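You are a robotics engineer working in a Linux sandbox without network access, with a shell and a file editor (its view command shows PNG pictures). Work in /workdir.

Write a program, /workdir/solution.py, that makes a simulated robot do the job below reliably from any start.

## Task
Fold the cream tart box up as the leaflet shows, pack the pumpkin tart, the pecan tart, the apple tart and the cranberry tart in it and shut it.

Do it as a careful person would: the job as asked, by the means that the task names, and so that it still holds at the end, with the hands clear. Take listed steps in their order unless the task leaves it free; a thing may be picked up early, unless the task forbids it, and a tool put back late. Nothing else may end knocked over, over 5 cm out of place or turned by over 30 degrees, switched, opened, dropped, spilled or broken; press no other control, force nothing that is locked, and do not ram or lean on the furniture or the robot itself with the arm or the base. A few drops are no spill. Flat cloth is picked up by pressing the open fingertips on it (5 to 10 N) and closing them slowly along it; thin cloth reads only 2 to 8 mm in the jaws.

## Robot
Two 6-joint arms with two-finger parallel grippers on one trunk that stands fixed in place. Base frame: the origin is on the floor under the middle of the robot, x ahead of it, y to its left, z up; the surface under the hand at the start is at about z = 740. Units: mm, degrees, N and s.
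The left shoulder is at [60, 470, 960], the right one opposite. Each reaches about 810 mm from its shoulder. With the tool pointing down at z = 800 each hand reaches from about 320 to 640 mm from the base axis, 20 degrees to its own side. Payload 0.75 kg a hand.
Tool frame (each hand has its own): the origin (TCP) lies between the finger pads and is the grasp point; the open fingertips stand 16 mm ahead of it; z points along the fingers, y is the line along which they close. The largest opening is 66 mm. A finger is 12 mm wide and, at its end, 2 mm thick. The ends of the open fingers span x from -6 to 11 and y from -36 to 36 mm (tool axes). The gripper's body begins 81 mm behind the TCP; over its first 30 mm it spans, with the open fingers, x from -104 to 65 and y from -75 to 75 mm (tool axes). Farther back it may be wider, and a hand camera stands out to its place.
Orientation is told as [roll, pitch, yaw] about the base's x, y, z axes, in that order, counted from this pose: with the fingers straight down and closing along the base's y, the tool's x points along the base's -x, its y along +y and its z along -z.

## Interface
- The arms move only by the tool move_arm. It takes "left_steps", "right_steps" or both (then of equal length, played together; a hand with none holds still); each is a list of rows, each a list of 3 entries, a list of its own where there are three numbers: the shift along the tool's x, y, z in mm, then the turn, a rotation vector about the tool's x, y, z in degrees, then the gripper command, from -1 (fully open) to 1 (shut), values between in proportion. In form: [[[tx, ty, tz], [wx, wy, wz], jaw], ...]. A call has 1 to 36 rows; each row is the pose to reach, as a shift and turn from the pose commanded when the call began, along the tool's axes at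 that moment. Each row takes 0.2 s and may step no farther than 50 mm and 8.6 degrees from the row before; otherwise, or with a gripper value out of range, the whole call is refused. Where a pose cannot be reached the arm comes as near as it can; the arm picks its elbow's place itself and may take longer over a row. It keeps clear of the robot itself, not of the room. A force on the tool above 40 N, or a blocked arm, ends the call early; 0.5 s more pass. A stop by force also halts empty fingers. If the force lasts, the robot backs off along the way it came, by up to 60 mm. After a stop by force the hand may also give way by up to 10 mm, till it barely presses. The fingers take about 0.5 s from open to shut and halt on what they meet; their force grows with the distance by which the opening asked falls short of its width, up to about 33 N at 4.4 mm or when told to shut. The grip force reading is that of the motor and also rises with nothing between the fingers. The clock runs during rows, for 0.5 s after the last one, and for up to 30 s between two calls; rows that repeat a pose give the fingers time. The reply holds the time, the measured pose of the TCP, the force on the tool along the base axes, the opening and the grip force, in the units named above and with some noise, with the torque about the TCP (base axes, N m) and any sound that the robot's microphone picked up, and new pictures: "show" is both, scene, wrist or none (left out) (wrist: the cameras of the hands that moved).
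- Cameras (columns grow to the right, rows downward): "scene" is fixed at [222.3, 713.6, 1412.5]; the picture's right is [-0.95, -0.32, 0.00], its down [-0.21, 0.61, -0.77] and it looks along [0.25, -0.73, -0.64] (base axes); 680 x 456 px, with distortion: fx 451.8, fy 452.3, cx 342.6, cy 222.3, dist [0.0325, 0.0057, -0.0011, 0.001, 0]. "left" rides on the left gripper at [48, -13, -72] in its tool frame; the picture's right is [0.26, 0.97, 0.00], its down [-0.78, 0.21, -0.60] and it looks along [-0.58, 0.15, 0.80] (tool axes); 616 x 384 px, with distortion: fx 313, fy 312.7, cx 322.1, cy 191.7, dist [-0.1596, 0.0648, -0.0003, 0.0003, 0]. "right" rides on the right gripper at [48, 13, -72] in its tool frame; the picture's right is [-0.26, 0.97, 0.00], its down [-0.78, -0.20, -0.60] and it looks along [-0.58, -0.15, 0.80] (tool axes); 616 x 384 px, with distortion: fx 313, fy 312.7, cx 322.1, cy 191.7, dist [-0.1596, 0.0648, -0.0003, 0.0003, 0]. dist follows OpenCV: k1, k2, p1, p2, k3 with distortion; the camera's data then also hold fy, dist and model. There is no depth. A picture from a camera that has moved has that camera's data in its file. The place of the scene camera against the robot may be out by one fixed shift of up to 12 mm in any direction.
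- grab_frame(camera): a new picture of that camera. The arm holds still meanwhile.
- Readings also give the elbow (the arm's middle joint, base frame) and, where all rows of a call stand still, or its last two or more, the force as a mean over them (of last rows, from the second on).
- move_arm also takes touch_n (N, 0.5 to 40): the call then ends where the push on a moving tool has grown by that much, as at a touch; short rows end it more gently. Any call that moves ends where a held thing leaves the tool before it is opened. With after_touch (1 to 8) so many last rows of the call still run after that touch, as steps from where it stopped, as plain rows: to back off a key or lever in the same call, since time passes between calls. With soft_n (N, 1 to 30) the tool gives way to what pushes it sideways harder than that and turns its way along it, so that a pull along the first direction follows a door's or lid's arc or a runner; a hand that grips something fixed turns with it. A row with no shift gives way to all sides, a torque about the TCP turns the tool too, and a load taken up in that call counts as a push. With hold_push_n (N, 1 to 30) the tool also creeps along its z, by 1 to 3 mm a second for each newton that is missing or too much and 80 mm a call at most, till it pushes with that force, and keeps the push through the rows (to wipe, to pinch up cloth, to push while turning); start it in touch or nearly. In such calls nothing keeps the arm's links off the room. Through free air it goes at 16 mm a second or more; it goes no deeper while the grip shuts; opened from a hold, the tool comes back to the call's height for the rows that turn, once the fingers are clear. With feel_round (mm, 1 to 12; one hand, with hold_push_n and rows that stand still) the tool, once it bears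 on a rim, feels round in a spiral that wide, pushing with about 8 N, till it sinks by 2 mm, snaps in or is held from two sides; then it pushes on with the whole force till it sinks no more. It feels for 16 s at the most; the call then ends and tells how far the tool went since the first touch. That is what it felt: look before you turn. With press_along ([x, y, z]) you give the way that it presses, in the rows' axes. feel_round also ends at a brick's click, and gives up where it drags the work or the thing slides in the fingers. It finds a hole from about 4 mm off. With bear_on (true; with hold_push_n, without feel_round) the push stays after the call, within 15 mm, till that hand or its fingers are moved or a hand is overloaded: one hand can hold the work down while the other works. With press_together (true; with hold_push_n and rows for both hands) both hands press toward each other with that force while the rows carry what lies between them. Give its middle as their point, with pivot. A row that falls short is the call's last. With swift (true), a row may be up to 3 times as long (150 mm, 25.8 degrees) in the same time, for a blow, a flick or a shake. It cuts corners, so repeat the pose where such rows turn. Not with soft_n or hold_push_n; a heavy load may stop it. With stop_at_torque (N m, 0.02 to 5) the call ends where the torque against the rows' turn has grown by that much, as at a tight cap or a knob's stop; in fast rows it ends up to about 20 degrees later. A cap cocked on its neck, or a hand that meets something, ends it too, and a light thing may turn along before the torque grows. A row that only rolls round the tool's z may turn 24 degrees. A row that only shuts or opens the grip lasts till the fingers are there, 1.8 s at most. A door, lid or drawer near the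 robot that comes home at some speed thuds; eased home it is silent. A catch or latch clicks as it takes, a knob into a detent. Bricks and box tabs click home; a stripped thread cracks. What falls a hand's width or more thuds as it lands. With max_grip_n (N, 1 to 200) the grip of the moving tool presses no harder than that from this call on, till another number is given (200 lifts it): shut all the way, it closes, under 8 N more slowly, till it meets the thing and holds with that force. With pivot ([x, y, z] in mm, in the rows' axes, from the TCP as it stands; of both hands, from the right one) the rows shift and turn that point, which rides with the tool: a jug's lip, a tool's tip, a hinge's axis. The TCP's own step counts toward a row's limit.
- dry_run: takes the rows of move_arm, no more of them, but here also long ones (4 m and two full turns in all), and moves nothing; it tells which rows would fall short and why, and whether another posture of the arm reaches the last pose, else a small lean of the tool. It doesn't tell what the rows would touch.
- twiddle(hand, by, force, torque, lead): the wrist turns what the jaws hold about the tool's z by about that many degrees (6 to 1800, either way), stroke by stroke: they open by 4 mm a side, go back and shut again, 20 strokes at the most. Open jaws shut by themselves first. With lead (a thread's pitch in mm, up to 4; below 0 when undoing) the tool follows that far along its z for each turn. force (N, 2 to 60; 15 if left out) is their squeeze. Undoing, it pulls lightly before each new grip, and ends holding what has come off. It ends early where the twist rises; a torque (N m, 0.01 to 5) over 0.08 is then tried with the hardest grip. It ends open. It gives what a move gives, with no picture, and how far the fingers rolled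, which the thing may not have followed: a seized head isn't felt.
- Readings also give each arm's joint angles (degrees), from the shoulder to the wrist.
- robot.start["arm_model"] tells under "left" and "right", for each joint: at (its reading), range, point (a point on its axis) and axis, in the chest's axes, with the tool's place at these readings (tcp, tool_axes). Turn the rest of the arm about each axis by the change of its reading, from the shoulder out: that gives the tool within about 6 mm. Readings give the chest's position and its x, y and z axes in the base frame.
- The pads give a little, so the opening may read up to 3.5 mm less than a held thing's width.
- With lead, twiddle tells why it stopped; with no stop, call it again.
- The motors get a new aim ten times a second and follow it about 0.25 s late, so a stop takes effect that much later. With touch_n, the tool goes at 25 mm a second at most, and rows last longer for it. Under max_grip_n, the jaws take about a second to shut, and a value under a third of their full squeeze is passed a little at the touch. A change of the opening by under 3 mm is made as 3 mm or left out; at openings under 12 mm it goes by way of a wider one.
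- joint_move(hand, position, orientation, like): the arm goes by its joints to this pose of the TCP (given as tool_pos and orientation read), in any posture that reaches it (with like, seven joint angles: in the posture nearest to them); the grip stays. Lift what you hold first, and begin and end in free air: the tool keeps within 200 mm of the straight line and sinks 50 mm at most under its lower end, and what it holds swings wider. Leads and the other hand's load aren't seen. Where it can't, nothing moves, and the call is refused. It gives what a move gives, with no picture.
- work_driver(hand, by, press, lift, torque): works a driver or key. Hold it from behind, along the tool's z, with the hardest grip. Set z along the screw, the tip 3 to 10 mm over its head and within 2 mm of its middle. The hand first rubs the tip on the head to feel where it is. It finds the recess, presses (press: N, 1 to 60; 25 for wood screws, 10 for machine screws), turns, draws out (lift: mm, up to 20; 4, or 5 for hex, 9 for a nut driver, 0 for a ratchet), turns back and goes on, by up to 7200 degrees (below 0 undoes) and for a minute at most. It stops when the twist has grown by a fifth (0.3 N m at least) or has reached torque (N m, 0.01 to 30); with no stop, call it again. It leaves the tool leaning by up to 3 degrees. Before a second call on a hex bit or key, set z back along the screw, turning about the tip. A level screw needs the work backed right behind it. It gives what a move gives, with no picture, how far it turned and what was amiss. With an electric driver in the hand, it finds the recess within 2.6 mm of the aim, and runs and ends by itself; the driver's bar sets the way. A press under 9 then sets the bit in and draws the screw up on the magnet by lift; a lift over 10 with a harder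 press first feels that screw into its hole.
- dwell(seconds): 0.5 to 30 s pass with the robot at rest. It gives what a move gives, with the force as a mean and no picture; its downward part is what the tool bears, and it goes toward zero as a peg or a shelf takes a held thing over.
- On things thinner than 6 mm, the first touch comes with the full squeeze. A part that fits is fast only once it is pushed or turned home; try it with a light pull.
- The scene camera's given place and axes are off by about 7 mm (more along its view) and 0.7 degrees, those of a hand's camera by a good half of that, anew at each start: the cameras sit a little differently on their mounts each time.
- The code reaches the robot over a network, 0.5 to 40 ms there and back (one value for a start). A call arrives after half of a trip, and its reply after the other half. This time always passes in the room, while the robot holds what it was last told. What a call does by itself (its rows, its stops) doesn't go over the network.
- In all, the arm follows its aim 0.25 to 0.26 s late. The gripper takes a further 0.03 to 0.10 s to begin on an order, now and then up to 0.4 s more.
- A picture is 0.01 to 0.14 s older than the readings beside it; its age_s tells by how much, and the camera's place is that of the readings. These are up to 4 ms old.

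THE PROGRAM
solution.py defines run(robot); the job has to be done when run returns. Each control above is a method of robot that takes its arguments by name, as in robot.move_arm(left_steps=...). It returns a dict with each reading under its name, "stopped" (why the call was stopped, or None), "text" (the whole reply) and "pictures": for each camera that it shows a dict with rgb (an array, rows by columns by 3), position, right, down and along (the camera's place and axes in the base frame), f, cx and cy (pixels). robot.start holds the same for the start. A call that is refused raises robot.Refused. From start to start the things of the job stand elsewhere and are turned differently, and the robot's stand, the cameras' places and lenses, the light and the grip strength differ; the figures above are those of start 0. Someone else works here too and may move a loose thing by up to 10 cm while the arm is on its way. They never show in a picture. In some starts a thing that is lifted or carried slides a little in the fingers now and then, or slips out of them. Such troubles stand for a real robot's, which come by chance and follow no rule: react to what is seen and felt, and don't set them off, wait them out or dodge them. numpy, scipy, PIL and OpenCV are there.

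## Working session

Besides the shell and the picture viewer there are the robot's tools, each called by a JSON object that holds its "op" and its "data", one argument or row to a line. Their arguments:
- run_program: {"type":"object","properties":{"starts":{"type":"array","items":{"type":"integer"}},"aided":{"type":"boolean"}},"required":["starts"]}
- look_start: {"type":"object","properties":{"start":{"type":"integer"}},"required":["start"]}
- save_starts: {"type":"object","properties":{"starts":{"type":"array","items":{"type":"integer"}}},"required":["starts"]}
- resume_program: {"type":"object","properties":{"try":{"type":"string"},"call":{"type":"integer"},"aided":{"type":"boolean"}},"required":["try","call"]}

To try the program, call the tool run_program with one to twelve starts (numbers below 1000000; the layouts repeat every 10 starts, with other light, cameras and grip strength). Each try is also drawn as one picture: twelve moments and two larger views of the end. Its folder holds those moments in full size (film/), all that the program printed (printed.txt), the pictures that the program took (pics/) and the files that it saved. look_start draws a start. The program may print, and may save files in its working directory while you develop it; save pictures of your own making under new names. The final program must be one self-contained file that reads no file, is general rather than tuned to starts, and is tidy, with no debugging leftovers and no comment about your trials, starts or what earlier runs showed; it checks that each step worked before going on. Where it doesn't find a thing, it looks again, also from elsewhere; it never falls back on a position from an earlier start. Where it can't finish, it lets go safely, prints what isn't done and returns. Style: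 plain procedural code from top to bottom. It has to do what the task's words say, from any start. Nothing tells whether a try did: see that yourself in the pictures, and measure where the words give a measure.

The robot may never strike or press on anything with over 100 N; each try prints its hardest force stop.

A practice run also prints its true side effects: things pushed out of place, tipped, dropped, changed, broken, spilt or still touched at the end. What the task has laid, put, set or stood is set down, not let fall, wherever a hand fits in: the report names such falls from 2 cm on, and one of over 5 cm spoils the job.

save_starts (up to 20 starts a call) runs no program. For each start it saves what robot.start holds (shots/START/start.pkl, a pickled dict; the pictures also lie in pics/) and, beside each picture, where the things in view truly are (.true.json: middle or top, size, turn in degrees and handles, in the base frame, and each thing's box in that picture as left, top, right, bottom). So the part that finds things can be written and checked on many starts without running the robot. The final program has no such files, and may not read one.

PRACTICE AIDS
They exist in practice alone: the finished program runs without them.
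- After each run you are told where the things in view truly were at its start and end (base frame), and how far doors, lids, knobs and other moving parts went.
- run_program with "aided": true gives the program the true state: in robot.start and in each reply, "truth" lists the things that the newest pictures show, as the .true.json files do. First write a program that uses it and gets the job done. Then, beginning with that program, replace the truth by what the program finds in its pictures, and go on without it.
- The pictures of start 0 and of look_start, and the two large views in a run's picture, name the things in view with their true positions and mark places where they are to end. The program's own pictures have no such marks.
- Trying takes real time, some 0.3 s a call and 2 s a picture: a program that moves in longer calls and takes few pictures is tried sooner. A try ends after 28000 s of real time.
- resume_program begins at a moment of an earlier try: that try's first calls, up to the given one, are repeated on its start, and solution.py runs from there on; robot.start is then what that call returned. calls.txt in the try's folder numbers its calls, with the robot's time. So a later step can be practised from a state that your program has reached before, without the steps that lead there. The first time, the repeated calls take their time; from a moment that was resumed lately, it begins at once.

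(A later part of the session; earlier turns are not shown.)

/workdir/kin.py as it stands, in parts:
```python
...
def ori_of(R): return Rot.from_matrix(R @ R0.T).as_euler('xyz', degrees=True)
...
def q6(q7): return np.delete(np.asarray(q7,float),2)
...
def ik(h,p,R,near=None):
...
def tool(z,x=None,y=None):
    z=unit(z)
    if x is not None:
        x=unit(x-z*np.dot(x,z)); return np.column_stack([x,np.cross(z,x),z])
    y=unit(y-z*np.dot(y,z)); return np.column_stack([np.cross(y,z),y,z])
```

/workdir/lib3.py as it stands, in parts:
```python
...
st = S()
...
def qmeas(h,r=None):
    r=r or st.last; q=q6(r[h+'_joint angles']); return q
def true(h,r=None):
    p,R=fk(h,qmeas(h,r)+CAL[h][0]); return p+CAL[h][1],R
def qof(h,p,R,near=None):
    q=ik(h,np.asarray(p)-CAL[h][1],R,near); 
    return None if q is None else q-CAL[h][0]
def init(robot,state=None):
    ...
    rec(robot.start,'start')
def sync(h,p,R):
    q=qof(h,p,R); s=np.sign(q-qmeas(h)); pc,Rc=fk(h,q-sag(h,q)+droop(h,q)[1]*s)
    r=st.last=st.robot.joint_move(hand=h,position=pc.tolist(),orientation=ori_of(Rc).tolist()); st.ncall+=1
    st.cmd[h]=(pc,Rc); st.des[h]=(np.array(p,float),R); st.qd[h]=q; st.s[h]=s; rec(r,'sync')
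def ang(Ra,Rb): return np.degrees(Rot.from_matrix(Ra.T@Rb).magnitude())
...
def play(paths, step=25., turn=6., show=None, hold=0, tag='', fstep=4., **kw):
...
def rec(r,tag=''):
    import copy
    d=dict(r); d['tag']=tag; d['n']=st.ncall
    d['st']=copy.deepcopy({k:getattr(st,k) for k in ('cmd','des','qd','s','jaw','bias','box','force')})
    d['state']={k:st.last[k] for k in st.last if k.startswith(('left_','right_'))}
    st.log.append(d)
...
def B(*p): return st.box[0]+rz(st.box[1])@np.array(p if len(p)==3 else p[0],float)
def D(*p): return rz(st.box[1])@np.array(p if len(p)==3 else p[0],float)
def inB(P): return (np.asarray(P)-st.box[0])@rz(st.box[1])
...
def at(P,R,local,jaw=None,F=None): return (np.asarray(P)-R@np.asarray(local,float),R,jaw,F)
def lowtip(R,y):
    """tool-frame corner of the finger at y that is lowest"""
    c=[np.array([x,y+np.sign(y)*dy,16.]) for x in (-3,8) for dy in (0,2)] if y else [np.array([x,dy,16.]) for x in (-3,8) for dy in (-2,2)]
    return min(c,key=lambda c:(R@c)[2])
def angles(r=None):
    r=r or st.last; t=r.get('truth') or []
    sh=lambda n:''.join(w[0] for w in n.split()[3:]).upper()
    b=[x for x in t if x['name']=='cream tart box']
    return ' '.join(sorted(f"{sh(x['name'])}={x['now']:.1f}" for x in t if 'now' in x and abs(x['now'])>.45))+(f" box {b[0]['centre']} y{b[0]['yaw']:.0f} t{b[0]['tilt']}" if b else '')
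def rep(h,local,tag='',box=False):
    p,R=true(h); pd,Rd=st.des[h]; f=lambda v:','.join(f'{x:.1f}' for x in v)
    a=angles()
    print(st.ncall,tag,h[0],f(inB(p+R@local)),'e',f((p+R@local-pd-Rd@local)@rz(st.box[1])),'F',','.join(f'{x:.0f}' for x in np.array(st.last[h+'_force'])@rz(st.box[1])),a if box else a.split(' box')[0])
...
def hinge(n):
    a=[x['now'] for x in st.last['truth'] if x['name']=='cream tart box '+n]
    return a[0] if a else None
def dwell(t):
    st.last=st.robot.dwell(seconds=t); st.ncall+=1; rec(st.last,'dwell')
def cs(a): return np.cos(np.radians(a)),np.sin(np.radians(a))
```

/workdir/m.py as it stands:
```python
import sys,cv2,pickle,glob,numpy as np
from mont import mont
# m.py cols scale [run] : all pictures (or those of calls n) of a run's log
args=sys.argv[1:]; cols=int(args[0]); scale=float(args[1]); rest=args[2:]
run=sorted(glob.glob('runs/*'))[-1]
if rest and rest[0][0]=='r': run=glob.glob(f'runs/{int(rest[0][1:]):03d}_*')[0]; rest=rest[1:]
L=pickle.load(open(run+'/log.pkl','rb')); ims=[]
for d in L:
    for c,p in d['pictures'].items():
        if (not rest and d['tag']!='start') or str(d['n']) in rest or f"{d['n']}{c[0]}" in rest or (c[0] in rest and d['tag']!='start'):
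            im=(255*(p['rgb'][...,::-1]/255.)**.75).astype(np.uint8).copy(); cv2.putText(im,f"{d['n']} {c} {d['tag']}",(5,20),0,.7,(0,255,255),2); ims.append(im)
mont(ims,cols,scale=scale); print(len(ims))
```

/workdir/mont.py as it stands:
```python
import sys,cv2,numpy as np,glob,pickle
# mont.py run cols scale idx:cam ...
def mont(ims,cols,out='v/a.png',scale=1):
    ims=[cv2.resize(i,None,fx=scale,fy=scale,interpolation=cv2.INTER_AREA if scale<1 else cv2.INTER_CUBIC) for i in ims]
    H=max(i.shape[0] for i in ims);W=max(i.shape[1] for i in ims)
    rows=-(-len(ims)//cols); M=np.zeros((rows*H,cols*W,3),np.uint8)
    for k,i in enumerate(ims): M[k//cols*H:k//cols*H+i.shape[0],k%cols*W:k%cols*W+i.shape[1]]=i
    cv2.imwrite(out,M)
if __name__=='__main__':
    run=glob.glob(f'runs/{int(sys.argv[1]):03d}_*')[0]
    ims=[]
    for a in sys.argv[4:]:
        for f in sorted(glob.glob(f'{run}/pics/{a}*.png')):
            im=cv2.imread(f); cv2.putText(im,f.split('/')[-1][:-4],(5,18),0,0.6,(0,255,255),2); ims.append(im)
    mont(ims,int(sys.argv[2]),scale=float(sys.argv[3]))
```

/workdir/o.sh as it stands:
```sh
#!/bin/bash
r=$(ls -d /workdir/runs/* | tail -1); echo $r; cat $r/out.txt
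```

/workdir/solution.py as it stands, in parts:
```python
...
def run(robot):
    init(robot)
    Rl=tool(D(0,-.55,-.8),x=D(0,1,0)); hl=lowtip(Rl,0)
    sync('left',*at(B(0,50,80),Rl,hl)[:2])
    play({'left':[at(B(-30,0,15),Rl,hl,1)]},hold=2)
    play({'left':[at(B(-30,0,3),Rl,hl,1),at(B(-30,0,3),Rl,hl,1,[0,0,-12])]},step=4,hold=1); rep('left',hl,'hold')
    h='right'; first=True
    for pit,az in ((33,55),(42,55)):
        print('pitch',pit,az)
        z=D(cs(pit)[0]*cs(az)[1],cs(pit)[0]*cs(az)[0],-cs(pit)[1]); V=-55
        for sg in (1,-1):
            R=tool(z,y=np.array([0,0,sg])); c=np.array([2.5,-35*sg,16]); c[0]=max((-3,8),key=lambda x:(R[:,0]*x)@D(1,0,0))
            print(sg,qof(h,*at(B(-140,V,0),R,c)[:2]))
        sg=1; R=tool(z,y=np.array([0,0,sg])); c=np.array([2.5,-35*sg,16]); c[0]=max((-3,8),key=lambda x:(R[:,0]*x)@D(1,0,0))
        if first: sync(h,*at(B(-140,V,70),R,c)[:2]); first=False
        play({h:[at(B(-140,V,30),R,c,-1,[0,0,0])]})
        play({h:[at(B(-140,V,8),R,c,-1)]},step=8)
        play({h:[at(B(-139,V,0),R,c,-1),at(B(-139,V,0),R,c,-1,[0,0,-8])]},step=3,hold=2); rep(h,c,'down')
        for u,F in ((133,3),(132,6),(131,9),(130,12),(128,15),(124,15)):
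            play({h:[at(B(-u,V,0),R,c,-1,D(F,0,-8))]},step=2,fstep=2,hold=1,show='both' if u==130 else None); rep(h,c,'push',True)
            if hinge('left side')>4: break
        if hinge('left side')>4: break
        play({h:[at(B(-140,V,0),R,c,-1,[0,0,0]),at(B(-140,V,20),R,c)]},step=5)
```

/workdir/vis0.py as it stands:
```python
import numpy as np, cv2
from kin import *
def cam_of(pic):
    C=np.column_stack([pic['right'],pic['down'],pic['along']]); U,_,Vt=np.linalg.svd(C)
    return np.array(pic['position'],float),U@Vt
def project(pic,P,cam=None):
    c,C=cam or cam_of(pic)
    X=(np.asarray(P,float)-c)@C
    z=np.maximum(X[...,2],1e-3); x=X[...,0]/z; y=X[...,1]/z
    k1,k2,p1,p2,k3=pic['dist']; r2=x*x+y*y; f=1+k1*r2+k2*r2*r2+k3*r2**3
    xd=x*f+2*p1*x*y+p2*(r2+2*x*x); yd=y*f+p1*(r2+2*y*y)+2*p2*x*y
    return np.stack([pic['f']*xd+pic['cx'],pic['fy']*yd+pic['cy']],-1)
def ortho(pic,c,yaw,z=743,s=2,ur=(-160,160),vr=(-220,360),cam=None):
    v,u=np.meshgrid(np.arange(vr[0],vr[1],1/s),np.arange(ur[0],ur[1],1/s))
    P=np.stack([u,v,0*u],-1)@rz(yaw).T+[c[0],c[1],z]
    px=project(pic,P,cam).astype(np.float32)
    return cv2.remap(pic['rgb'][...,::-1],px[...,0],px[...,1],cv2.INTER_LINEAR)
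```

View /workdir/v/a.png

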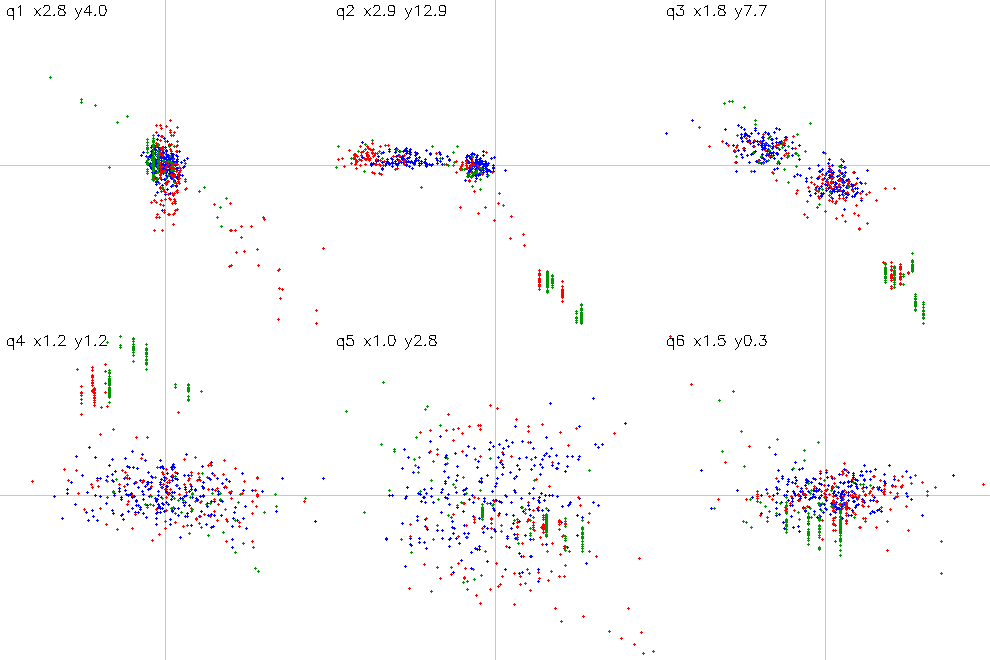

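```bash
cd /workdir; sed -i 's/^CO=.*/CO=np.array([.65,.125,.14,.4,.3,.5])/' lib3.py; sed -i 's/B(-139,V,0),R,c,-1),at(B(-139,V,0),R,c,-1,\[0,0,-8\])/B(-141,V,1),R,c,-1),at(B(-141,V,1),R,c,-1,[0,0,-10])/; s/D(F,0,-8)/D(F,0,-10-F*.5)/; s/B(-u,V,0)/B(-u,V,1)/; s/\[0,0,-12\]/[0,0,-18]/; s/(128,15),(124,15)/(129,15),(128,18)/' solution.py; grep -n "F\*" solution.py
```

```text
23:            play({h:[at(B(-u,V,1),R,c,-1,D(F,0,-10-F*.5))]},step=2,fstep=2,hold=1,show='both' if u==130 else None); rep(h,c,'push',True)
```

{"op": "run_program", "data": {
  "starts": [0],
  "aided": true
}}

```text
start 0: the program ran to its end; ended at 38 s after 24 calls; force stops 0; side effects: tart box is still touched; tart box left side is still touched; picture: runs/019_start0/film.png
truly, at the start (base frame, mm): cream tart box middle [425.0, 19.0, 741.0], turned 13.0 degrees; pumpkin tart middle [360.0, -273.0, 762.0], turned -77.0 degrees; cream tart box inside top [424.0, 21.0, 743.0], turned 13.0 degrees; pecan tart middle [379.0, -356.0, 762.0], turned -37.0 degrees; apple tart middle [454.0, -252.0, 762.0], turned 3.0 degrees; cranberry tart middle [472.0, -335.0, 762.0], turned 43.0 degrees; cream tart box left side middle [321.0, -5.0, 741.0], turned to 0.0 degrees (shut 90.0, open 0.0); cream tart box left front ear middle [345.0, -110.0, 741.0], turned to -0.0 degrees (shut 90.0, open 0.0); cream tart box left back ear middle [296.0, 99.0, 741.0], turned to 0.0 degrees (shut 90.0, open 0.0); cream tart box front wall middle [449.0, -85.0, 741.0], turned to -0.0 degrees (shut 90.0, open 0.0); cream tart box back wall middle [400.0, 124.0, 741.0], turned to -0.0 degrees (shut 90.0, open 0.0); cream tart box wall top middle [456.0, -113.0, 741.0], turned to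 -0.0 degrees (shut 90.0, open 0.0); cream tart box inner wall middle [463.0, -141.0, 741.0], turned to -0.0 degrees (shut 90.0, open 0.0); cream tart box left lid wing middle [282.0, 204.0, 741.0], turned to 0.0 degrees (shut 90.0, open 0.0); serving board middle [416.0, -304.0, 746.0], turned -77.0 degrees; cream tart box right side middle [529.0, 44.0, 741.0], turned to -0.0 degrees (shut 90.0, open 0.0)
truly, at the end (base frame, mm): cream tart box middle [424.0, 18.0, 741.0], turned 13.0 degrees; pumpkin tart middle [360.0, -273.0, 762.0], turned -77.0 degrees; cream tart box inside top [424.0, 20.0, 743.0], turned 13.0 degrees; pecan tart middle [379.0, -356.0, 762.0], turned -37.0 degrees; apple tart middle [454.0, -252.0, 762.0], turned 3.0 degrees; cranberry tart middle [472.0, -335.0, 762.0], turned 43.0 degrees; cream tart box left front ear middle [347.0, -110.0, 751.0], turned to 0.1 degrees (shut 90.0, open 0.0); cream tart box left side middle [322.0, -6.0, 751.0], turned to 22.5 degrees (shut 90.0, open 0.0); cream tart box back wall middle [400.0, 123.0, 741.0], turned to 0.0 degrees (shut 90.0, open 0.0); cream tart box front wall middle [449.0, -86.0, 742.0], turned to 0.0 degrees (shut 90.0, open 0.0); cream tart box left back ear middle [298.0, 98.0, 751.0], turned to 0.1 degrees (shut 90.0, open 0.0); cream tart box right side middle [529.0, 43.0, 742.0], turned to 0.0 degrees (shut 90.0, open 0.0); cream tart box wall top middle [456.0, -114.0, 742.0], turned to 0.0 degrees (shut 90.0, open 0.0); cream tart box inner wall middle [462.0, -142.0, 742.0], turned to 0.0 degrees (shut 90.0, open 0.0); cream tart box right back ear middle [504.0, 147.0, 742.0], turned to 0.1 degrees (shut 90.0, open 0.0); cream tart box right front ear middle [553.0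, -61.0, 742.0], turned to 0.0 degrees (shut 90.0, open 0.0)
truly, parts that move: cream tart box left side turns from 90 (shut) to 0 (open) degrees: 0 at the start, 0 to 22.5 on the way, 22.5 at the end; cream tart box left front ear turns from 90 (shut) to 0 (open) degrees: -0 at the start, -0 to 0.1 on the way, 0.1 at the end; cream tart box left back ear turns from 90 (shut) to 0 (open) degrees: 0 at the start, 0 to 0.1 on the way, 0.1 at the end; cream tart box front wall turns from 90 (shut) to 0 (open) degrees: -0 at the start, -0 to -0 on the way, 0 at the end; cream tart box back wall turns from 90 (shut) to 0 (open) degrees: -0 at the start, -0 to -0 on the way, 0 at the end; cream tart box wall top turns from 90 (shut) to 0 (open) degrees: -0 at the start, -0 to -0 on the way, 0 at the end; cream tart box inner wall turns from 90 (shut) to 0 (open) degrees: -0 at the start, -0 to -0 on the way, 0 at the end; cream tart box left lid wing turns from 90 (shut) to 0 (open) degrees: 0 at the start, 0 to 0 on the way, 0 at the end
```

```bash
cd /workdir; ./o.sh | cut -c1-130; python3 m.py 2 1
```

```text
/workdir/runs/019_start0
3 hold l -31.9,-0.7,3.2 e -1.9,-0.7,0.2 F -0,-1,14 
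pitch 33 55
1 [  63.9   35.1  126.4 -158.8   41.5 -102.1]
-1 [  64.8   35.2  126.1 -157.6   41.4   77.3]
7 down r -134.6,-54.2,4.6 e 6.4,0.8,3.6 F 1,-1,1 
8 push r -123.0,-59.0,4.3 e 10.0,-4.0,3.3 F -3,-2,2  box [425.0, 19.0, 741.0] y13 t0
9 push r -118.5,-63.6,3.3 e 13.5,-8.6,2.3 F 0,-0,1  box [425.0, 19.0, 741.0] y13 t0
10 push r -114.0,-68.5,3.3 e 17.0,-13.5,2.3 F -1,-1,2  box [425.0, 19.0, 741.0] y13 t0
11 push r -111.1,-70.4,2.4 e 18.9,-15.4,1.4 F -0,-1,2  box [425.0, 19.0, 741.0] y13 t0
12 push r -104.4,-75.0,3.2 e 24.6,-20.0,2.2 F -2,-2,3  box [425.0, 19.0, 741.0] y13 t0
13 push r -99.3,-79.8,3.2 e 28.7,-24.8,2.2 F -2,-2,3  box [425.0, 19.0, 741.0] y13 t0
pitch 42 55
1 [  62.8   32.6  122.  -152.2   26.2 -110. ]
-1 [  63.6   32.7  121.7 -150.6   26.2   69. ]
17 down r -132.8,-56.2,2.5 e 8.2,-1.2,1.5 F 1,-0,1 
18 push r -130.4,-55.8,1.8 e 2.6,-0.8,0.8 F -11,-9,10  box [425.0, 20.0, 741.0] y13 t0
19 push r -129.2,-56.0,1.2 e 2.8,-1.0,0.2 F -11,-5,8  box [427.0, 21.0, 741.0] y13 t0
20 push r -128.2,-54.8,2.2 e 2.8,0.2,1.2 F -12,-4,8  box [427.0, 21.0, 741.0] y13 t0
21 push r -123.3,-56.5,1.8 e 6.7,-1.5,0.8 F -10,-2,7  box [430.0, 24.0, 741.0] y15 t0
22 push r -120.6,-56.9,2.2 e 8.4,-1.9,1.2 F -13,-2,9  box [431.0, 26.0, 741.0] y16 t0
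23 push r -109.3,-67.5,1.5 e 18.7,-12.5,0.5 F -7,-1,5  box [434.0, 27.0, 741.0] y17 t0
4
```

```bash
cd /workdir; tail -3 runs/019_start0/calls.txt; cat > solution.py <<'E'
import sys; sys.path.insert(0,'/workdir')
from lib3 import *
@guard
def run(robot):
    init(robot,('019_start0',23)); h='right'; V=-30
    dwell(3); R=st.des[h][1]; c=np.array([2.5,-33,16]); rep(h,c,'dw',True)
    play({h:[at(B(-116,-55,3),R,c,-1,[0,0,0])]},hold=2); rep(h,c,'relax',True)
    pit,az=55,55
    R=tool(D(cs(pit)[0]*cs(az)[1],cs(pit)[0]*cs(az)[0],-cs(pit)[1]),y=np.array([0,0,1])); 
    P=lambda r,a:B(-81.5-r*cs(a)[0]-3*cs(a)[1],-45,1.5+r*cs(a)[1]-3*cs(a)[0]+3)
    play({h:[at(P(38,15),R,c)]},hold=1); rep(h,c,'tilt')
    for top in (30,45,60,90,105,120):
        path=[at(P(38,a),R,c) for a in range(0,top+1,15)]
        play({h:path[1:]},step=8,hold=2,show='both' if top==90 else None); rep(h,c,f'over {top}')
        play({h:path[::-1][:-1]+[at(P(44,5),R,c)]},step=8,hold=2); rep(h,c,f'back')
        dwell(5); rep(h,c,'dwell',True)
E
```

```text
22 34.5 s move_arm
23 35.7 s move_arm
24 38.5 s move_arm
```

{"op": "resume_program", "data": {
  "try": "019_start0",
  "call": 23,
  "aided": true
}}

```text
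start 0: the program ran to its end; ended at 113 s after 21 calls; force stops 0; side effects: tart box is still touched; picture: runs/020_start0/film.png
truly, at the start (base frame, mm): cream tart box middle [425.0, 19.0, 741.0], turned 13.0 degrees; pumpkin tart middle [360.0, -273.0, 762.0], turned -77.0 degrees; cream tart box inside top [424.0, 21.0, 743.0], turned 13.0 degrees; pecan tart middle [379.0, -356.0, 762.0], turned -37.0 degrees; apple tart middle [454.0, -252.0, 762.0], turned 3.0 degrees; cranberry tart middle [472.0, -335.0, 762.0], turned 43.0 degrees; cream tart box left side middle [321.0, -5.0, 741.0], turned to 0.0 degrees (shut 90.0, open 0.0); cream tart box left front ear middle [345.0, -110.0, 741.0], turned to -0.0 degrees (shut 90.0, open 0.0); cream tart box left back ear middle [296.0, 99.0, 741.0], turned to 0.0 degrees (shut 90.0, open 0.0); cream tart box front wall middle [449.0, -85.0, 741.0], turned to -0.0 degrees (shut 90.0, open 0.0); cream tart box back wall middle [400.0, 124.0, 741.0], turned to -0.0 degrees (shut 90.0, open 0.0); cream tart box wall top middle [456.0, -113.0, 741.0], turned to -0.0 degrees (shut 90.0, open 0.0); cream tart box inner wall middle [463.0, -141.0, 741.0], turned to -0.0 degrees (shut 90.0, open 0.0); cream tart box left lid wing middle [282.0, 204.0, 741.0], turned to 0.0 degrees (shut 90.0, open 0.0); serving board middle [416.0, -304.0, 746.0], turned -77.0 degrees; cream tart box right side middle [529.0, 44.0, 741.0], turned to -0.0 degrees (shut 90.0, open 0.0)
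truly, at the end (base frame, mm): cream tart box middle [435.0, 28.0, 741.0], turned 17.0 degrees; pumpkin tart middle [360.0, -273.0, 762.0], turned -77.0 degrees; cream tart box inside top [434.0, 30.0, 743.0], turned 17.0 degrees; pecan tart middle [379.0, -356.0, 762.0], turned -37.0 degrees; apple tart middle [454.0, -252.0, 762.0], turned 3.0 degrees; cranberry tart middle [472.0, -335.0, 762.0], turned 43.0 degrees; cream tart box left side middle [332.0, -4.0, 741.0], turned to 0.0 degrees (shut 90.0, open 0.0); cream tart box left front ear middle [365.0, -107.0, 742.0], turned to 0.1 degrees (shut 90.0, open 0.0); cream tart box back wall middle [403.0, 130.0, 741.0], turned to 0.0 degrees (shut 90.0, open 0.0); cream tart box front wall middle [467.0, -74.0, 742.0], turned to 0.0 degrees (shut 90.0, open 0.0); cream tart box left back ear middle [301.0, 98.0, 742.0], turned to 0.1 degrees (shut 90.0, open 0.0); cream tart box right side middle [537.0, 60.0, 742.0], turned to 0.0 degrees (shut 90.0, open 0.0); cream tart box wall top middle [475.0, -102.0, 742.0], turned to -0.0 degrees (shut 90.0, open 0.0); cream tart box inner wall middle [484.0, -129.0, 742.0], turned to -0.0 degrees (shut 90.0, open 0.0); cream tart box right back ear middle [505.0, 162.0, 742.0], turned to 0.0 degrees (shut 90.0, open 0.0); cream tart box right front ear middle [569.0, -43.0, 742.0], turned to 0.0 degrees (shut 90.0, open 0.0)
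truly, parts that move: cream tart box left side turns from 90 (shut) to 0 (open) degrees: 0 at the start, 0 to 0.3 on the way, 0 at the end; cream tart box left front ear turns from 90 (shut) to 0 (open) degrees: -0 at the start, -0 to 0.1 on the way, 0.1 at the end; cream tart box left back ear turns from 90 (shut) to 0 (open) degrees: 0 at the start, 0 to 0.1 on the way, 0.1 at the end; cream tart box front wall turns from 90 (shut) to 0 (open) degrees: -0 at the start, -0 to -0 on the way, 0 at the end; cream tart box back wall turns from 90 (shut) to 0 (open) degrees: -0 at the start, -0 to -0 on the way, 0 at the end; cream tart box wall top turns from 90 (shut) to 0 (open) degrees: -0 at the start, -0 to -0 on the way, -0 at the end; cream tart box inner wall turns from 90 (shut) to 0 (open) degrees: -0 at the start, -0 to -0 on the way, -0 at the end; cream tart box left lid wing turns from 90 (shut) to 0 (open) degrees: 0 at the start, 0 to 0 on the way, 0 at the end
```

```bash
cd /workdir; ./o.sh | cut -c1-130; python3 m.py 2 1
```

```text
/workdir/runs/020_start0
24 dw r -111.1,-61.1,3.5 e 19.0,-11.4,1.0 F -10,-2,8  box [434.0, 27.0, 741.0] y17 t0
25 relax r -110.1,-61.5,3.2 e 5.9,-6.5,0.2 F -9,-9,-4  box [435.0, 28.0, 741.0] y17 t0
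  fast joint  right [  59.2   32.5  112.4 -116.1   10.1 -149.3] [  59.1   32.8  115.8 -146.2   16.1 -119.2]
  fast joint  right [ 59.2  32.7 108.5 -55.1  10.1 149.7] [  59.2   32.5  112.4 -116.1   10.1 -149.3]
26 tilt r -116.7,-58.0,9.0 e 2.3,-13.0,-2.4 F -2,-3,1 
27 over 30 r -115.7,-60.8,17.1 e 0.2,-15.8,-3.9 F 0,-0,-2 
28 back r -119.6,-61.2,3.4 e 6.0,-16.2,-1.9 F -0,0,2 
29 dwell r -121.0,-61.1,2.1 e 4.6,-16.1,-3.2 F 1,0,1  box [435.0, 28.0, 741.0] y17 t0
30 over 45 r -113.3,-61.4,25.3 e -2.8,-16.4,-3.9 F 1,0,-3 
31 back r -119.1,-59.4,3.2 e 6.5,-14.4,-2.2 F -0,0,2 
32 dwell r -120.3,-60.8,1.4 e 5.3,-15.8,-3.9 F 1,1,2  box [435.0, 28.0, 741.0] y17 t0
33 over 60 r -107.9,-61.2,30.7 e -4.8,-16.2,-5.3 F 0,0,-3 
34 back r -119.9,-60.0,2.6 e 5.6,-15.0,-2.8 F 0,-0,0 
35 dwell r -120.3,-60.6,2.1 e 5.3,-15.6,-3.2 F -0,-0,1  box [435.0, 28.0, 741.0] y17 t0
36 over 90 r -92.6,-59.8,35.0 e -8.1,-14.8,-7.5 F -3,-3,1 
37 back r -120.5,-60.8,3.5 e 5.1,-15.8,-1.8 F -0,1,1 
38 dwell r -121.8,-61.0,2.2 e 3.8,-16.0,-3.1 F 1,-0,2  box [435.0, 28.0, 741.0] y17 t0
39 over 105 r -82.8,-58.7,35.0 e -8.2,-13.7,-7.0 F -3,-2,1 
40 back r -121.1,-60.4,3.1 e 4.5,-15.4,-2.3 F 1,-0,1 
41 dwell r -121.8,-61.2,1.8 e 3.8,-16.2,-3.6 F -0,0,1  box [435.0, 28.0, 741.0] y17 t0
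42 over 120 r -74.5,-57.5,32.3 e -9.4,-12.5,-6.6 F -2,-2,2 
43 back r -119.7,-61.3,3.5 e 5.9,-16.3,-1.8 F 0,0,2 
44 dwell r -120.8,-61.3,3.1 e 4.8,-16.3,-2.3 F -0,-0,1  box [435.0, 28.0, 741.0] y17 t0
2
```

```bash
cd /workdir; cat > q.py <<'E'
import pickle,sys
from lib3 import *
L=pickle.load(open('runs/019_start0/log.pkl','rb')); st.box=(np.array([425,19.3,740.]),13.2)
for d in L[-4:]:
    p,R=true('right',d); print(d['n'],inB(p+R@[-3,-35,16]),inB(p+R@[8,-35,16]),d['right_force'],d['right_opening'],angles(d),q6(d['right_joint angles']))
E
python3 q.py
```

```text
21 [-123.3  -56.5    1.8] [-129.4  -47.3    1.8] [-9.6, -4.3, 6.9] 66.0  box [430.0, 24.0, 741.0] y15 t0 [ 61.6  33.7 121.   27.1 -24.4  70.9]
22 [-120.6  -56.9    2.2] [-126.7  -47.7    2.1] [-12.0, -4.7, 9.1] 66.0  box [431.0, 26.0, 741.0] y16 t0 [ 61.2  33.8 120.8  26.1 -24.4  71.2]
23 [-109.3  -67.5    1.5] [-115.1  -58.1    1.5] [-6.6, -2.8, 5.0] 66.0  box [434.0, 27.0, 741.0] y17 t0 [ 59.4  34.  120.4  26.5 -24.1  70.6]
24 [-119.9  -65.4   20.8] [-125.9  -56.1   20.5] [7.5, 5.0, -13.6] 66.0 LS=22.4 box [424.0, 18.0, 741.0] y13 t0 [ 61.2  30.2 122.5  31.1 -23.5  65.8]
```

View /workdir/runs/019_start0/film.png

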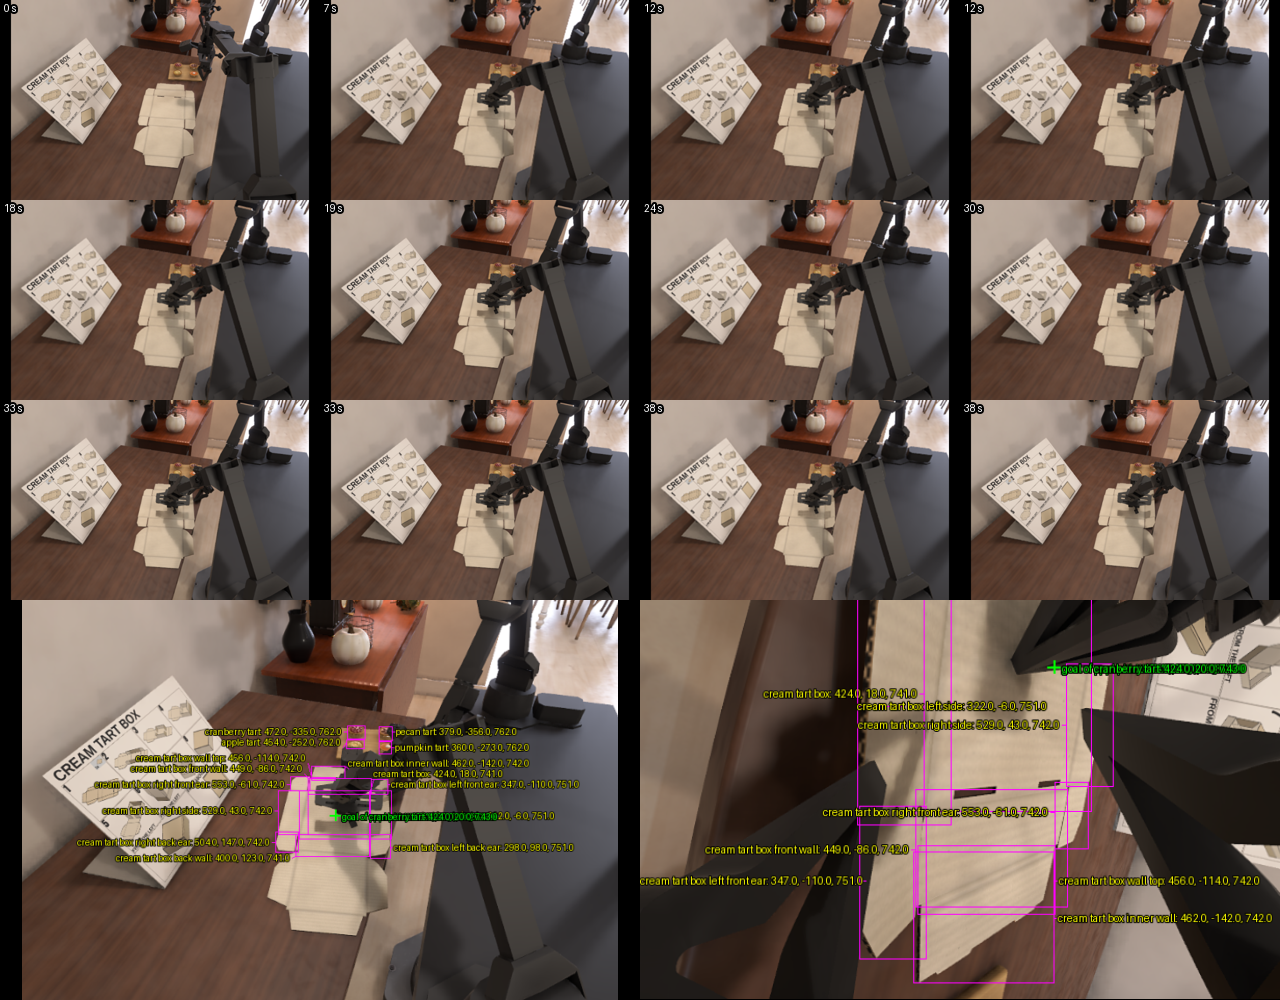

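```bash
cd /workdir; cat > q.py <<'E'
import pickle
from lib3 import *
from mont import mont
ims=[]
for s in range(10):
    acc=[]
    for k in (s,s+10,s+20):
        p=pickle.load(open(f'shots/{k}/start.pkl','rb'))['pictures']['scene']
        x,y=np.meshgrid(np.arange(50,850,3.),np.arange(550,-550,-3.))
        px=project(p,np.stack([x,y,0*x+740],-1)).astype(np.float32)
        acc.append(cv2.remap(p['rgb'][...,::-1],px[...,0],px[...,1],cv2.INTER_LINEAR))
    im=(255*(np.max(acc[:1],0)/255.)**.7).astype(np.uint8).copy()
    for X in range(100,850,100): cv2.line(im,(int((X-50)/3),0),(int((X-50)/3),8),(0,255,255)); 
    cv2.line(im,(int(250/3),0),(int(250/3),400),(0,255,0)); cv2.line(im,(0,int(550/3)),(300,int(550/3)),(0,255,0))
    cv2.putText(im,str(s),(5,25),0,.7,(0,255,255),2); ims.append(im)
mont(ims,5)
E
python3 q.py
```

```text
(no output)
```

View /workdir/v/a.png

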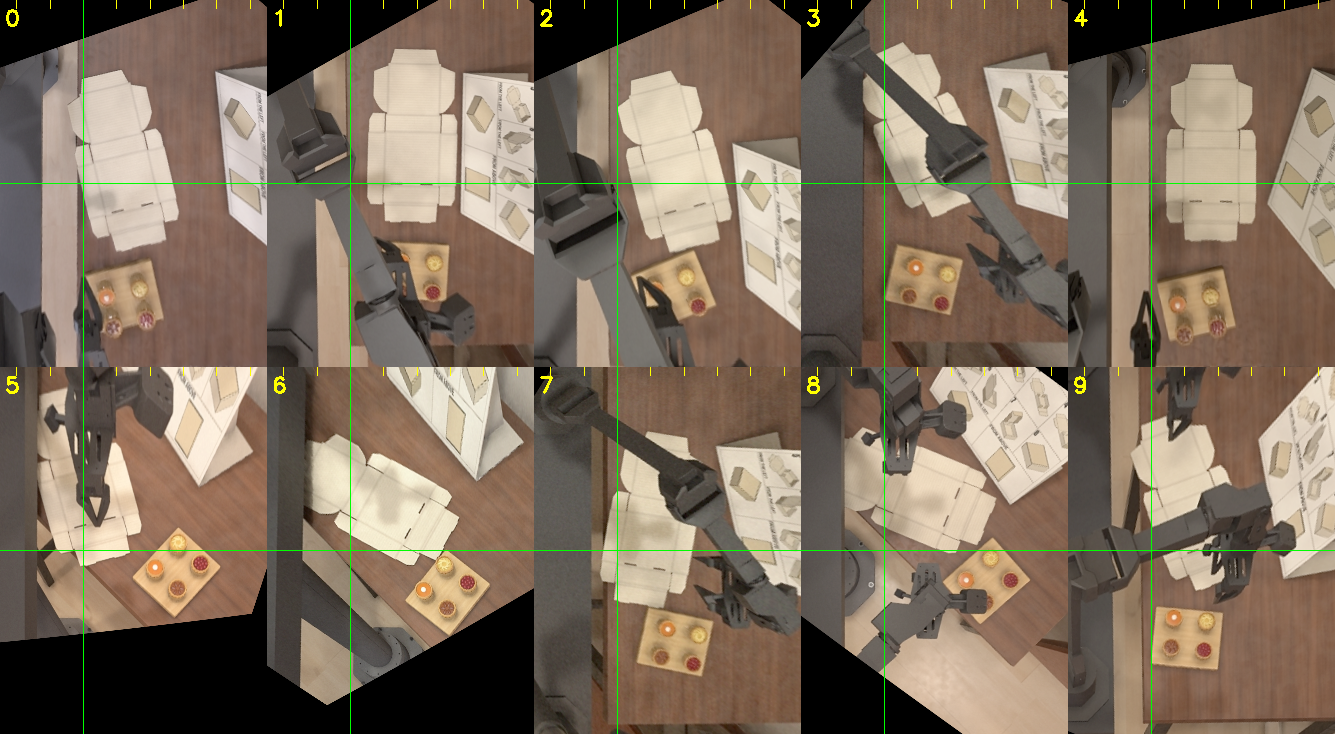

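```bash
cd /workdir; cat > solution.py <<'E'
import sys; sys.path.insert(0,'/workdir')
from lib3 import *
@guard
def run(robot):
    init(robot)
    sync('left',*at(B(0,130,120),tool(D(0,-.6,-.8),x=D(0,1,0)),[0,0,16])[:2])
    Rr=tool(D(.3,.55,-.8),x=D(0,-1,0)); hr=lowtip(Rr,0)
    sync('right',*at(B(-10,-50,80),Rr,hr)[:2])
    play({'right':[at(B(40,0,15),Rr,hr,1)]},hold=2)
    play({'right':[at(B(40,0,3),Rr,hr,1),at(B(40,0,3),Rr,hr,1,[0,0,-14])]},step=4,hold=1); rep('right',hr,'hold')
    h='left'; pit=45; U=108
    R=tool(D(0,-cs(pit)[0],-cs(pit)[1]),y=np.array([0,0,1.])); c=np.array([2.5,-35,16]); print(qof(h,*at(B(U,140,0),R,c)[:2]))
    sync(h,*at(B(U,146,50),R,c)[:2])
    P=lambda v,z,Fv=0,Fz=0:at(B(U,v,z),R,c,-1,D(0,-Fv,-Fz))
    for k in range(3):
        play({h:[P(146,10),P(146,0),P(146,0,0,3)]},step=5,hold=1); rep(h,c,'down')
        play({h:[P(138.5,0,0,3),P(138.5,0,4,3)]},step=2,fstep=2,hold=1); rep(h,c,'push')
        play({h:[P(138.5,0,4,0),P(138.5,4,4,0)]},step=2,fstep=3); rep(h,c,'lift')
        play({h:[P(145,5,0,0)]},step=3,fstep=2); rep(h,c,'off')
        play({h:[P(145,0),P(145,0,0,5)]},step=5,hold=1); rep(h,c,'down')
        for v,F in ((138.5,3),(136,5),(132,6),(126,6)):
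            play({h:[P(v,0,F,5)]},step=2,fstep=2,hold=1); rep(h,c,'wedge')
        if hinge('right back ear')>3: break
        play({h:[P(146,0)]},step=4)
    play({h:[P(122,0,0,0)]},step=2,show='both'); rep(h,c,'in',True)
E
```

```text
(no output)
```

{"op": "run_program", "data": {
  "starts": [0],
  "aided": true
}}

```text
start 0: the program ran to its end; ended at 59 s after 36 calls; force stops 0; side effects: tart box is still touched; picture: runs/021_start0/film.png
truly, at the start (base frame, mm): cream tart box middle [425.0, 19.0, 741.0], turned 13.0 degrees; pumpkin tart middle [360.0, -273.0, 762.0], turned -77.0 degrees; cream tart box inside top [424.0, 21.0, 743.0], turned 13.0 degrees; pecan tart middle [379.0, -356.0, 762.0], turned -37.0 degrees; apple tart middle [454.0, -252.0, 762.0], turned 3.0 degrees; cranberry tart middle [472.0, -335.0, 762.0], turned 43.0 degrees; cream tart box left side middle [321.0, -5.0, 741.0], turned to 0.0 degrees (shut 90.0, open 0.0); cream tart box left front ear middle [345.0, -110.0, 741.0], turned to -0.0 degrees (shut 90.0, open 0.0); cream tart box left back ear middle [296.0, 99.0, 741.0], turned to 0.0 degrees (shut 90.0, open 0.0); cream tart box front wall middle [449.0, -85.0, 741.0], turned to -0.0 degrees (shut 90.0, open 0.0); cream tart box back wall middle [400.0, 124.0, 741.0], turned to -0.0 degrees (shut 90.0, open 0.0); cream tart box wall top middle [456.0, -113.0, 741.0], turned to -0.0 degrees (shut 90.0, open 0.0); cream tart box inner wall middle [463.0, -141.0, 741.0], turned to -0.0 degrees (shut 90.0, open 0.0); cream tart box left lid wing middle [282.0, 204.0, 741.0], turned to 0.0 degrees (shut 90.0, open 0.0); serving board middle [416.0, -304.0, 746.0], turned -77.0 degrees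; cream tart box right side middle [529.0, 44.0, 741.0], turned to -0.0 degrees (shut 90.0, open 0.0)
truly, at the end (base frame, mm): cream tart box middle [429.0, 17.0, 741.0], turned 9.0 degrees; pumpkin tart middle [360.0, -273.0, 762.0], turned -77.0 degrees; cream tart box inside top [429.0, 18.0, 743.0], turned 9.0 degrees; pecan tart middle [379.0, -356.0, 762.0], turned -37.0 degrees; apple tart middle [454.0, -252.0, 762.0], turned 3.0 degrees; cranberry tart middle [472.0, -335.0, 762.0], turned 43.0 degrees; cream tart box right back ear middle [519.0, 138.0, 742.0], turned to 0.0 degrees (shut 90.0, open 0.0); cream tart box right side middle [535.0, 33.0, 742.0], turned to 0.0 degrees (shut 90.0, open 0.0); cream tart box back wall middle [413.0, 123.0, 741.0], turned to 0.0 degrees (shut 90.0, open 0.0); cream tart box right lid wing middle [493.0, 241.0, 742.0], turned to 0.0 degrees (shut 90.0, open 0.0); cream tart box front wall middle [445.0, -90.0, 742.0], turned to 0.0 degrees (shut 90.0, open 0.0); cream tart box right front ear middle [551.0, -74.0, 742.0], turned to 0.0 degrees (shut 90.0, open 0.0); cream tart box lid middle [398.0, 224.0, 741.0], turned to -0.0 degrees (shut 90.0, open 0.0); cream tart box wall top middle [449.0, -118.0, 742.0], turned to -0.0 degrees (shut 90.0, open 0.0); cream tart box left side middle [323.0, 1.0, 742.0], turned to 0.0 degrees (shut 90.0, open 0.0); cream tart box inner wall middle [453.0, -146.0, 742.0], turned to -0.0 degrees (shut 90.0, open 0.0)
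truly, parts that move: cream tart box left side turns from 90 (shut) to 0 (open) degrees: 0 at the start, 0 to 0 on the way, 0 at the end; cream tart box left front ear turns from 90 (shut) to 0 (open) degrees: -0 at the start, -0 to -0 on the way, -0 at the end; cream tart box left back ear turns from 90 (shut) to 0 (open) degrees: 0 at the start, 0 to 0 on the way, 0 at the end; cream tart box front wall turns from 90 (shut) to 0 (open) degrees: -0 at the start, -0 to -0 on the way, 0 at the end; cream tart box back wall turns from 90 (shut) to 0 (open) degrees: -0 at the start, -0 to -0 on the way, 0 at the end; cream tart box wall top turns from 90 (shut) to 0 (open) degrees: -0 at the start, -0 to -0 on the way, -0 at the end; cream tart box inner wall turns from 90 (shut) to 0 (open) degrees: -0 at the start, -0 to -0 on the way, -0 at the end; cream tart box left lid wing turns from 90 (shut) to 0 (open) degrees: 0 at the start, 0 to 0 on the way, 0 at the end
```

```bash
cd /workdir; ./o.sh | cut -c1-130; python3 m.py 2 1
```

```text
/workdir/runs/021_start0
4 hold r 40.3,0.6,2.6 e 0.3,0.6,-0.4 F 3,2,13 
[ 21.9  42.2  95.5  73.2  39.4 150.2]
6 down l 94.9,141.0,0.4 e -13.1,-5.0,0.4 F -1,1,2 
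7 push l 86.6,127.2,2.1 e -21.4,-11.3,2.1 F -2,3,1 
8 lift l 89.2,125.8,10.0 e -18.8,-12.7,6.0 F 3,-2,-4 
9 off l 93.9,139.2,8.9 e -14.1,-5.8,3.9 F 4,-2,-3 
10 down l 93.5,141.8,-0.9 e -14.5,-3.2,-0.9 F -0,0,2 
11 wedge l 93.4,138.8,-1.5 e -14.6,0.3,-1.5 F -4,7,2 
12 wedge l 95.0,137.8,-1.7 e -13.0,1.8,-1.7 F -2,10,4 
13 wedge l 97.6,135.7,-1.6 e -10.4,3.7,-1.6 F -3,9,3 
14 wedge l 100.7,133.4,-1.6 e -7.3,7.4,-1.6 F -3,10,4 
16 down l 93.2,142.5,0.9 e -14.8,-3.5,0.9 F -2,1,2 
17 push l 87.1,128.1,1.9 e -20.9,-10.4,1.9 F -2,2,1 
18 lift l 88.9,125.4,10.7 e -19.1,-13.1,6.7 F 3,-2,-2 
19 off l 94.4,139.3,10.3 e -13.6,-5.7,5.3 F 3,-2,-4 
20 down l 92.7,141.5,0.3 e -15.3,-3.5,0.3 F 1,-0,4 
21 wedge l 90.3,133.2,0.0 e -17.7,-5.3,0.0 F -6,5,4 
22 wedge l 90.5,133.1,0.4 e -17.5,-2.9,0.4 F -5,8,7 
23 wedge l 93.2,130.8,0.2 e -14.8,-1.2,0.2 F -5,11,7 
24 wedge l 96.3,129.0,0.1 e -11.7,3.0,0.1 F -5,12,6 
26 down l 94.2,141.4,2.4 e -13.8,-4.6,2.4 F -1,1,2 
27 push l 88.6,128.2,2.4 e -19.4,-10.3,2.4 F -3,2,1 
28 lift l 89.6,126.1,10.3 e -18.4,-12.4,6.3 F 2,-2,-3 
29 off l 94.2,138.8,10.9 e -13.8,-6.2,5.9 F 4,-1,-3 
30 down l 94.1,140.9,1.3 e -13.9,-4.1,1.3 F 1,-0,3 
31 wedge l 90.5,132.7,0.9 e -17.5,-5.8,0.9 F -3,2,2 
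32 wedge l 88.2,127.1,1.5 e -19.8,-8.9,1.5 F -2,3,3 
33 wedge l 87.0,124.4,0.7 e -21.0,-7.6,0.7 F -4,6,4 
34 wedge l 84.9,115.5,1.1 e -23.1,-10.5,1.1 F -2,3,2 
36 in l 93.8,118.2,2.6 e -14.2,-3.8,2.6 F -3,3,2  box [429.0, 17.0, 741.0] y9 t0
2
```

```bash
cd /workdir; cat > q.py <<'E'
import pickle,sys
from lib3 import *
L=pickle.load(open('runs/021_start0/log.pkl','rb')); st.box=(np.array([425,19.3,740.]),13.2)
for d in L[4:8]:
    qm=q6(d['left_joint angles']); print(d['n'],d['tag'],qm,ik('left',*d['st']['cmd']['left'],qm),d['st']['qd']['left'],d['st']['s']['left'])
print(L[5]['text'][:600])
E
python3 q.py
```

```text
4  [ 32.2  16.7 114.   52.2  34.2 -90.9] [ 32.1  15.1 114.1  52.7  34.2 -91.4] [ 32.2  16.7 114.   52.3  34.4 -91.2] [-1. -1.  1.  1. -1. -1.]
5 sync [  21.4   35.2   97.1 -113.   -41.5  -21.7] [  21.1   34.8   96.4 -113.2  -42.1  -21.4] [ 21.3  35.1  97.   66.4  41.8 158.4] [-1.  1. -1.  1.  1.  1.]
6  [  21.3   42.3   96.3 -106.3  -39.4  -31.3] [  21.1   41.6   96.3 -106.3  -39.4  -31.1] [ 21.3  41.8  96.5  73.6  39.6 149.1] [-1.   1.  -0.   0.1 -1.  -1. ]
7  [  23.1   42.6   95.2 -106.8  -39.4  -29.6] [  23.1   41.7   94.7 -106.5  -39.3  -29.4] [ 22.1  42.3  95.3  73.1  39.3 150.4] [ 1.   0.5 -1.   0.2 -0.4  1. ]
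time_s: 13.1
left_tool_pos: [498.9, 166.9, 830.3]
left_orientation: [45.9, 2.2, -171.7]
left_force: [-3.3, 0.9, 1.0]
left_wrist_torque: [0.02, -0.06, 0.06]
left_opening: 66.0
left_finger_force: 0.0
left_joint angles: [21.4, 35.2, 0.0, 97.1, -113.0, -41.5, -21.7]
left_elbow: [266.0, 389.0, 1170.8]
right_tool_pos: [460.9, 23.2, 756.7]
right_orientation: [-24.3, -28.7, 120.8]
right_force: [1.9, 2.6, 12.3]
right_wrist_torque: [0.07, -0.05, 0.03]
right_opening: 0.0
right_finger_force: 23.6
right_joint angles: [45.1, 55.4, 0.0, 68.0, 39.5, 30.3, -99.4]
right_elbow: [257.8, -271.1, 1080.7]
chest posi
```

```bash
cd /workdir; python3 - <<'E'
s=open('lib3.py').read()
s=s.replace("def sync(h,p,R):\n    q=qof(h,p,R);","def sync(h,p,R,near=None):\n    q=qof(h,p,R,near);")
s=s.replace("orientation=ori_of(Rc).tolist())","orientation=ori_of(Rc).tolist(),like=np.insert(q,2,0).tolist())")
s=s.replace("st.s[h]=s; rec(r,'sync')","st.s[h]=s; st.force[h]=np.zeros(3); rec(r,'sync')\n    if np.abs(qmeas(h)-q).max()>2 or r['stopped']: print('  !! sync off',h,q,qmeas(h),r['stopped'])")
open('lib3.py','w').write(s)
E
```

```text
(no output)
```

{"op": "run_program", "data": {
  "starts": [0],
  "aided": true
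}}

```text
start 0: the program ran to its end; ended at 60 s after 36 calls; force stops 0; side effects: tart box is still touched; tart box right back ear is still touched; picture: runs/022_start0/film.png
truly, at the start (base frame, mm): cream tart box middle [425.0, 19.0, 741.0], turned 13.0 degrees; pumpkin tart middle [360.0, -273.0, 762.0], turned -77.0 degrees; cream tart box inside top [424.0, 21.0, 743.0], turned 13.0 degrees; pecan tart middle [379.0, -356.0, 762.0], turned -37.0 degrees; apple tart middle [454.0, -252.0, 762.0], turned 3.0 degrees; cranberry tart middle [472.0, -335.0, 762.0], turned 43.0 degrees; cream tart box left side middle [321.0, -5.0, 741.0], turned to 0.0 degrees (shut 90.0, open 0.0); cream tart box left front ear middle [345.0, -110.0, 741.0], turned to -0.0 degrees (shut 90.0, open 0.0); cream tart box left back ear middle [296.0, 99.0, 741.0], turned to 0.0 degrees (shut 90.0, open 0.0); cream tart box front wall middle [449.0, -85.0, 741.0], turned to -0.0 degrees (shut 90.0, open 0.0); cream tart box back wall middle [400.0, 124.0, 741.0], turned to -0.0 degrees (shut 90.0, open 0.0); cream tart box wall top middle [456.0, -113.0, 741.0], turned to -0.0 degrees (shut 90.0, open 0.0); cream tart box inner wall middle [463.0, -141.0, 741.0], turned to -0.0 degrees (shut 90.0, open 0.0); cream tart box left lid wing middle [282.0, 204.0, 741.0], turned to 0.0 degrees (shut 90.0, open 0.0); serving board middle [416.0, -304.0, 746.0], turned -77.0 degrees; cream tart box right side middle [529.0, 44.0, 741.0], turned to -0.0 degrees (shut 90.0, open 0.0)
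truly, at the end (base frame, mm): cream tart box middle [428.0, 18.0, 741.0], turned 10.0 degrees; pumpkin tart middle [360.0, -273.0, 762.0], turned -77.0 degrees; cream tart box inside top [428.0, 20.0, 743.0], turned 10.0 degrees; pecan tart middle [379.0, -356.0, 762.0], turned -37.0 degrees; apple tart middle [454.0, -252.0, 762.0], turned 3.0 degrees; cranberry tart middle [472.0, -335.0, 762.0], turned 43.0 degrees; cream tart box right back ear middle [515.0, 141.0, 742.0], turned to 0.0 degrees (shut 90.0, open 0.0); cream tart box right side middle [534.0, 36.0, 742.0], turned to 0.0 degrees (shut 90.0, open 0.0); cream tart box right lid wing middle [487.0, 244.0, 742.0], turned to -0.0 degrees (shut 90.0, open 0.0); cream tart box back wall middle [410.0, 124.0, 741.0], turned to 0.0 degrees (shut 90.0, open 0.0); cream tart box front wall middle [446.0, -88.0, 742.0], turned to 0.0 degrees (shut 90.0, open 0.0); cream tart box right front ear middle [552.0, -70.0, 742.0], turned to 0.0 degrees (shut 90.0, open 0.0); cream tart box lid middle [392.0, 224.0, 742.0], turned to 0.0 degrees (shut 90.0, open 0.0); cream tart box wall top middle [451.0, -116.0, 742.0], turned to -0.0 degrees (shut 90.0, open 0.0); cream tart box left side middle [323.0, 0.0, 742.0], turned to 0.0 degrees (shut 90.0, open 0.0); cream tart box inner wall middle [456.0, -144.0, 742.0], turned to -0.0 degrees (shut 90.0, open 0.0)
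truly, parts that move: cream tart box left side turns from 90 (shut) to 0 (open) degrees: 0 at the start, 0 to 0 on the way, 0 at the end; cream tart box left front ear turns from 90 (shut) to 0 (open) degrees: -0 at the start, -0 to -0 on the way, -0 at the end; cream tart box left back ear turns from 90 (shut) to 0 (open) degrees: 0 at the start, 0 to 0 on the way, 0 at the end; cream tart box front wall turns from 90 (shut) to 0 (open) degrees: -0 at the start, -0 to -0 on the way, 0 at the end; cream tart box back wall turns from 90 (shut) to 0 (open) degrees: -0 at the start, -0 to -0 on the way, 0 at the end; cream tart box wall top turns from 90 (shut) to 0 (open) degrees: -0 at the start, -0 to -0 on the way, -0 at the end; cream tart box inner wall turns from 90 (shut) to 0 (open) degrees: -0 at the start, -0 to -0 on the way, -0 at the end; cream tart box left lid wing turns from 90 (shut) to 0 (open) degrees: 0 at the start, 0 to 0 on the way, 0 at the end
```

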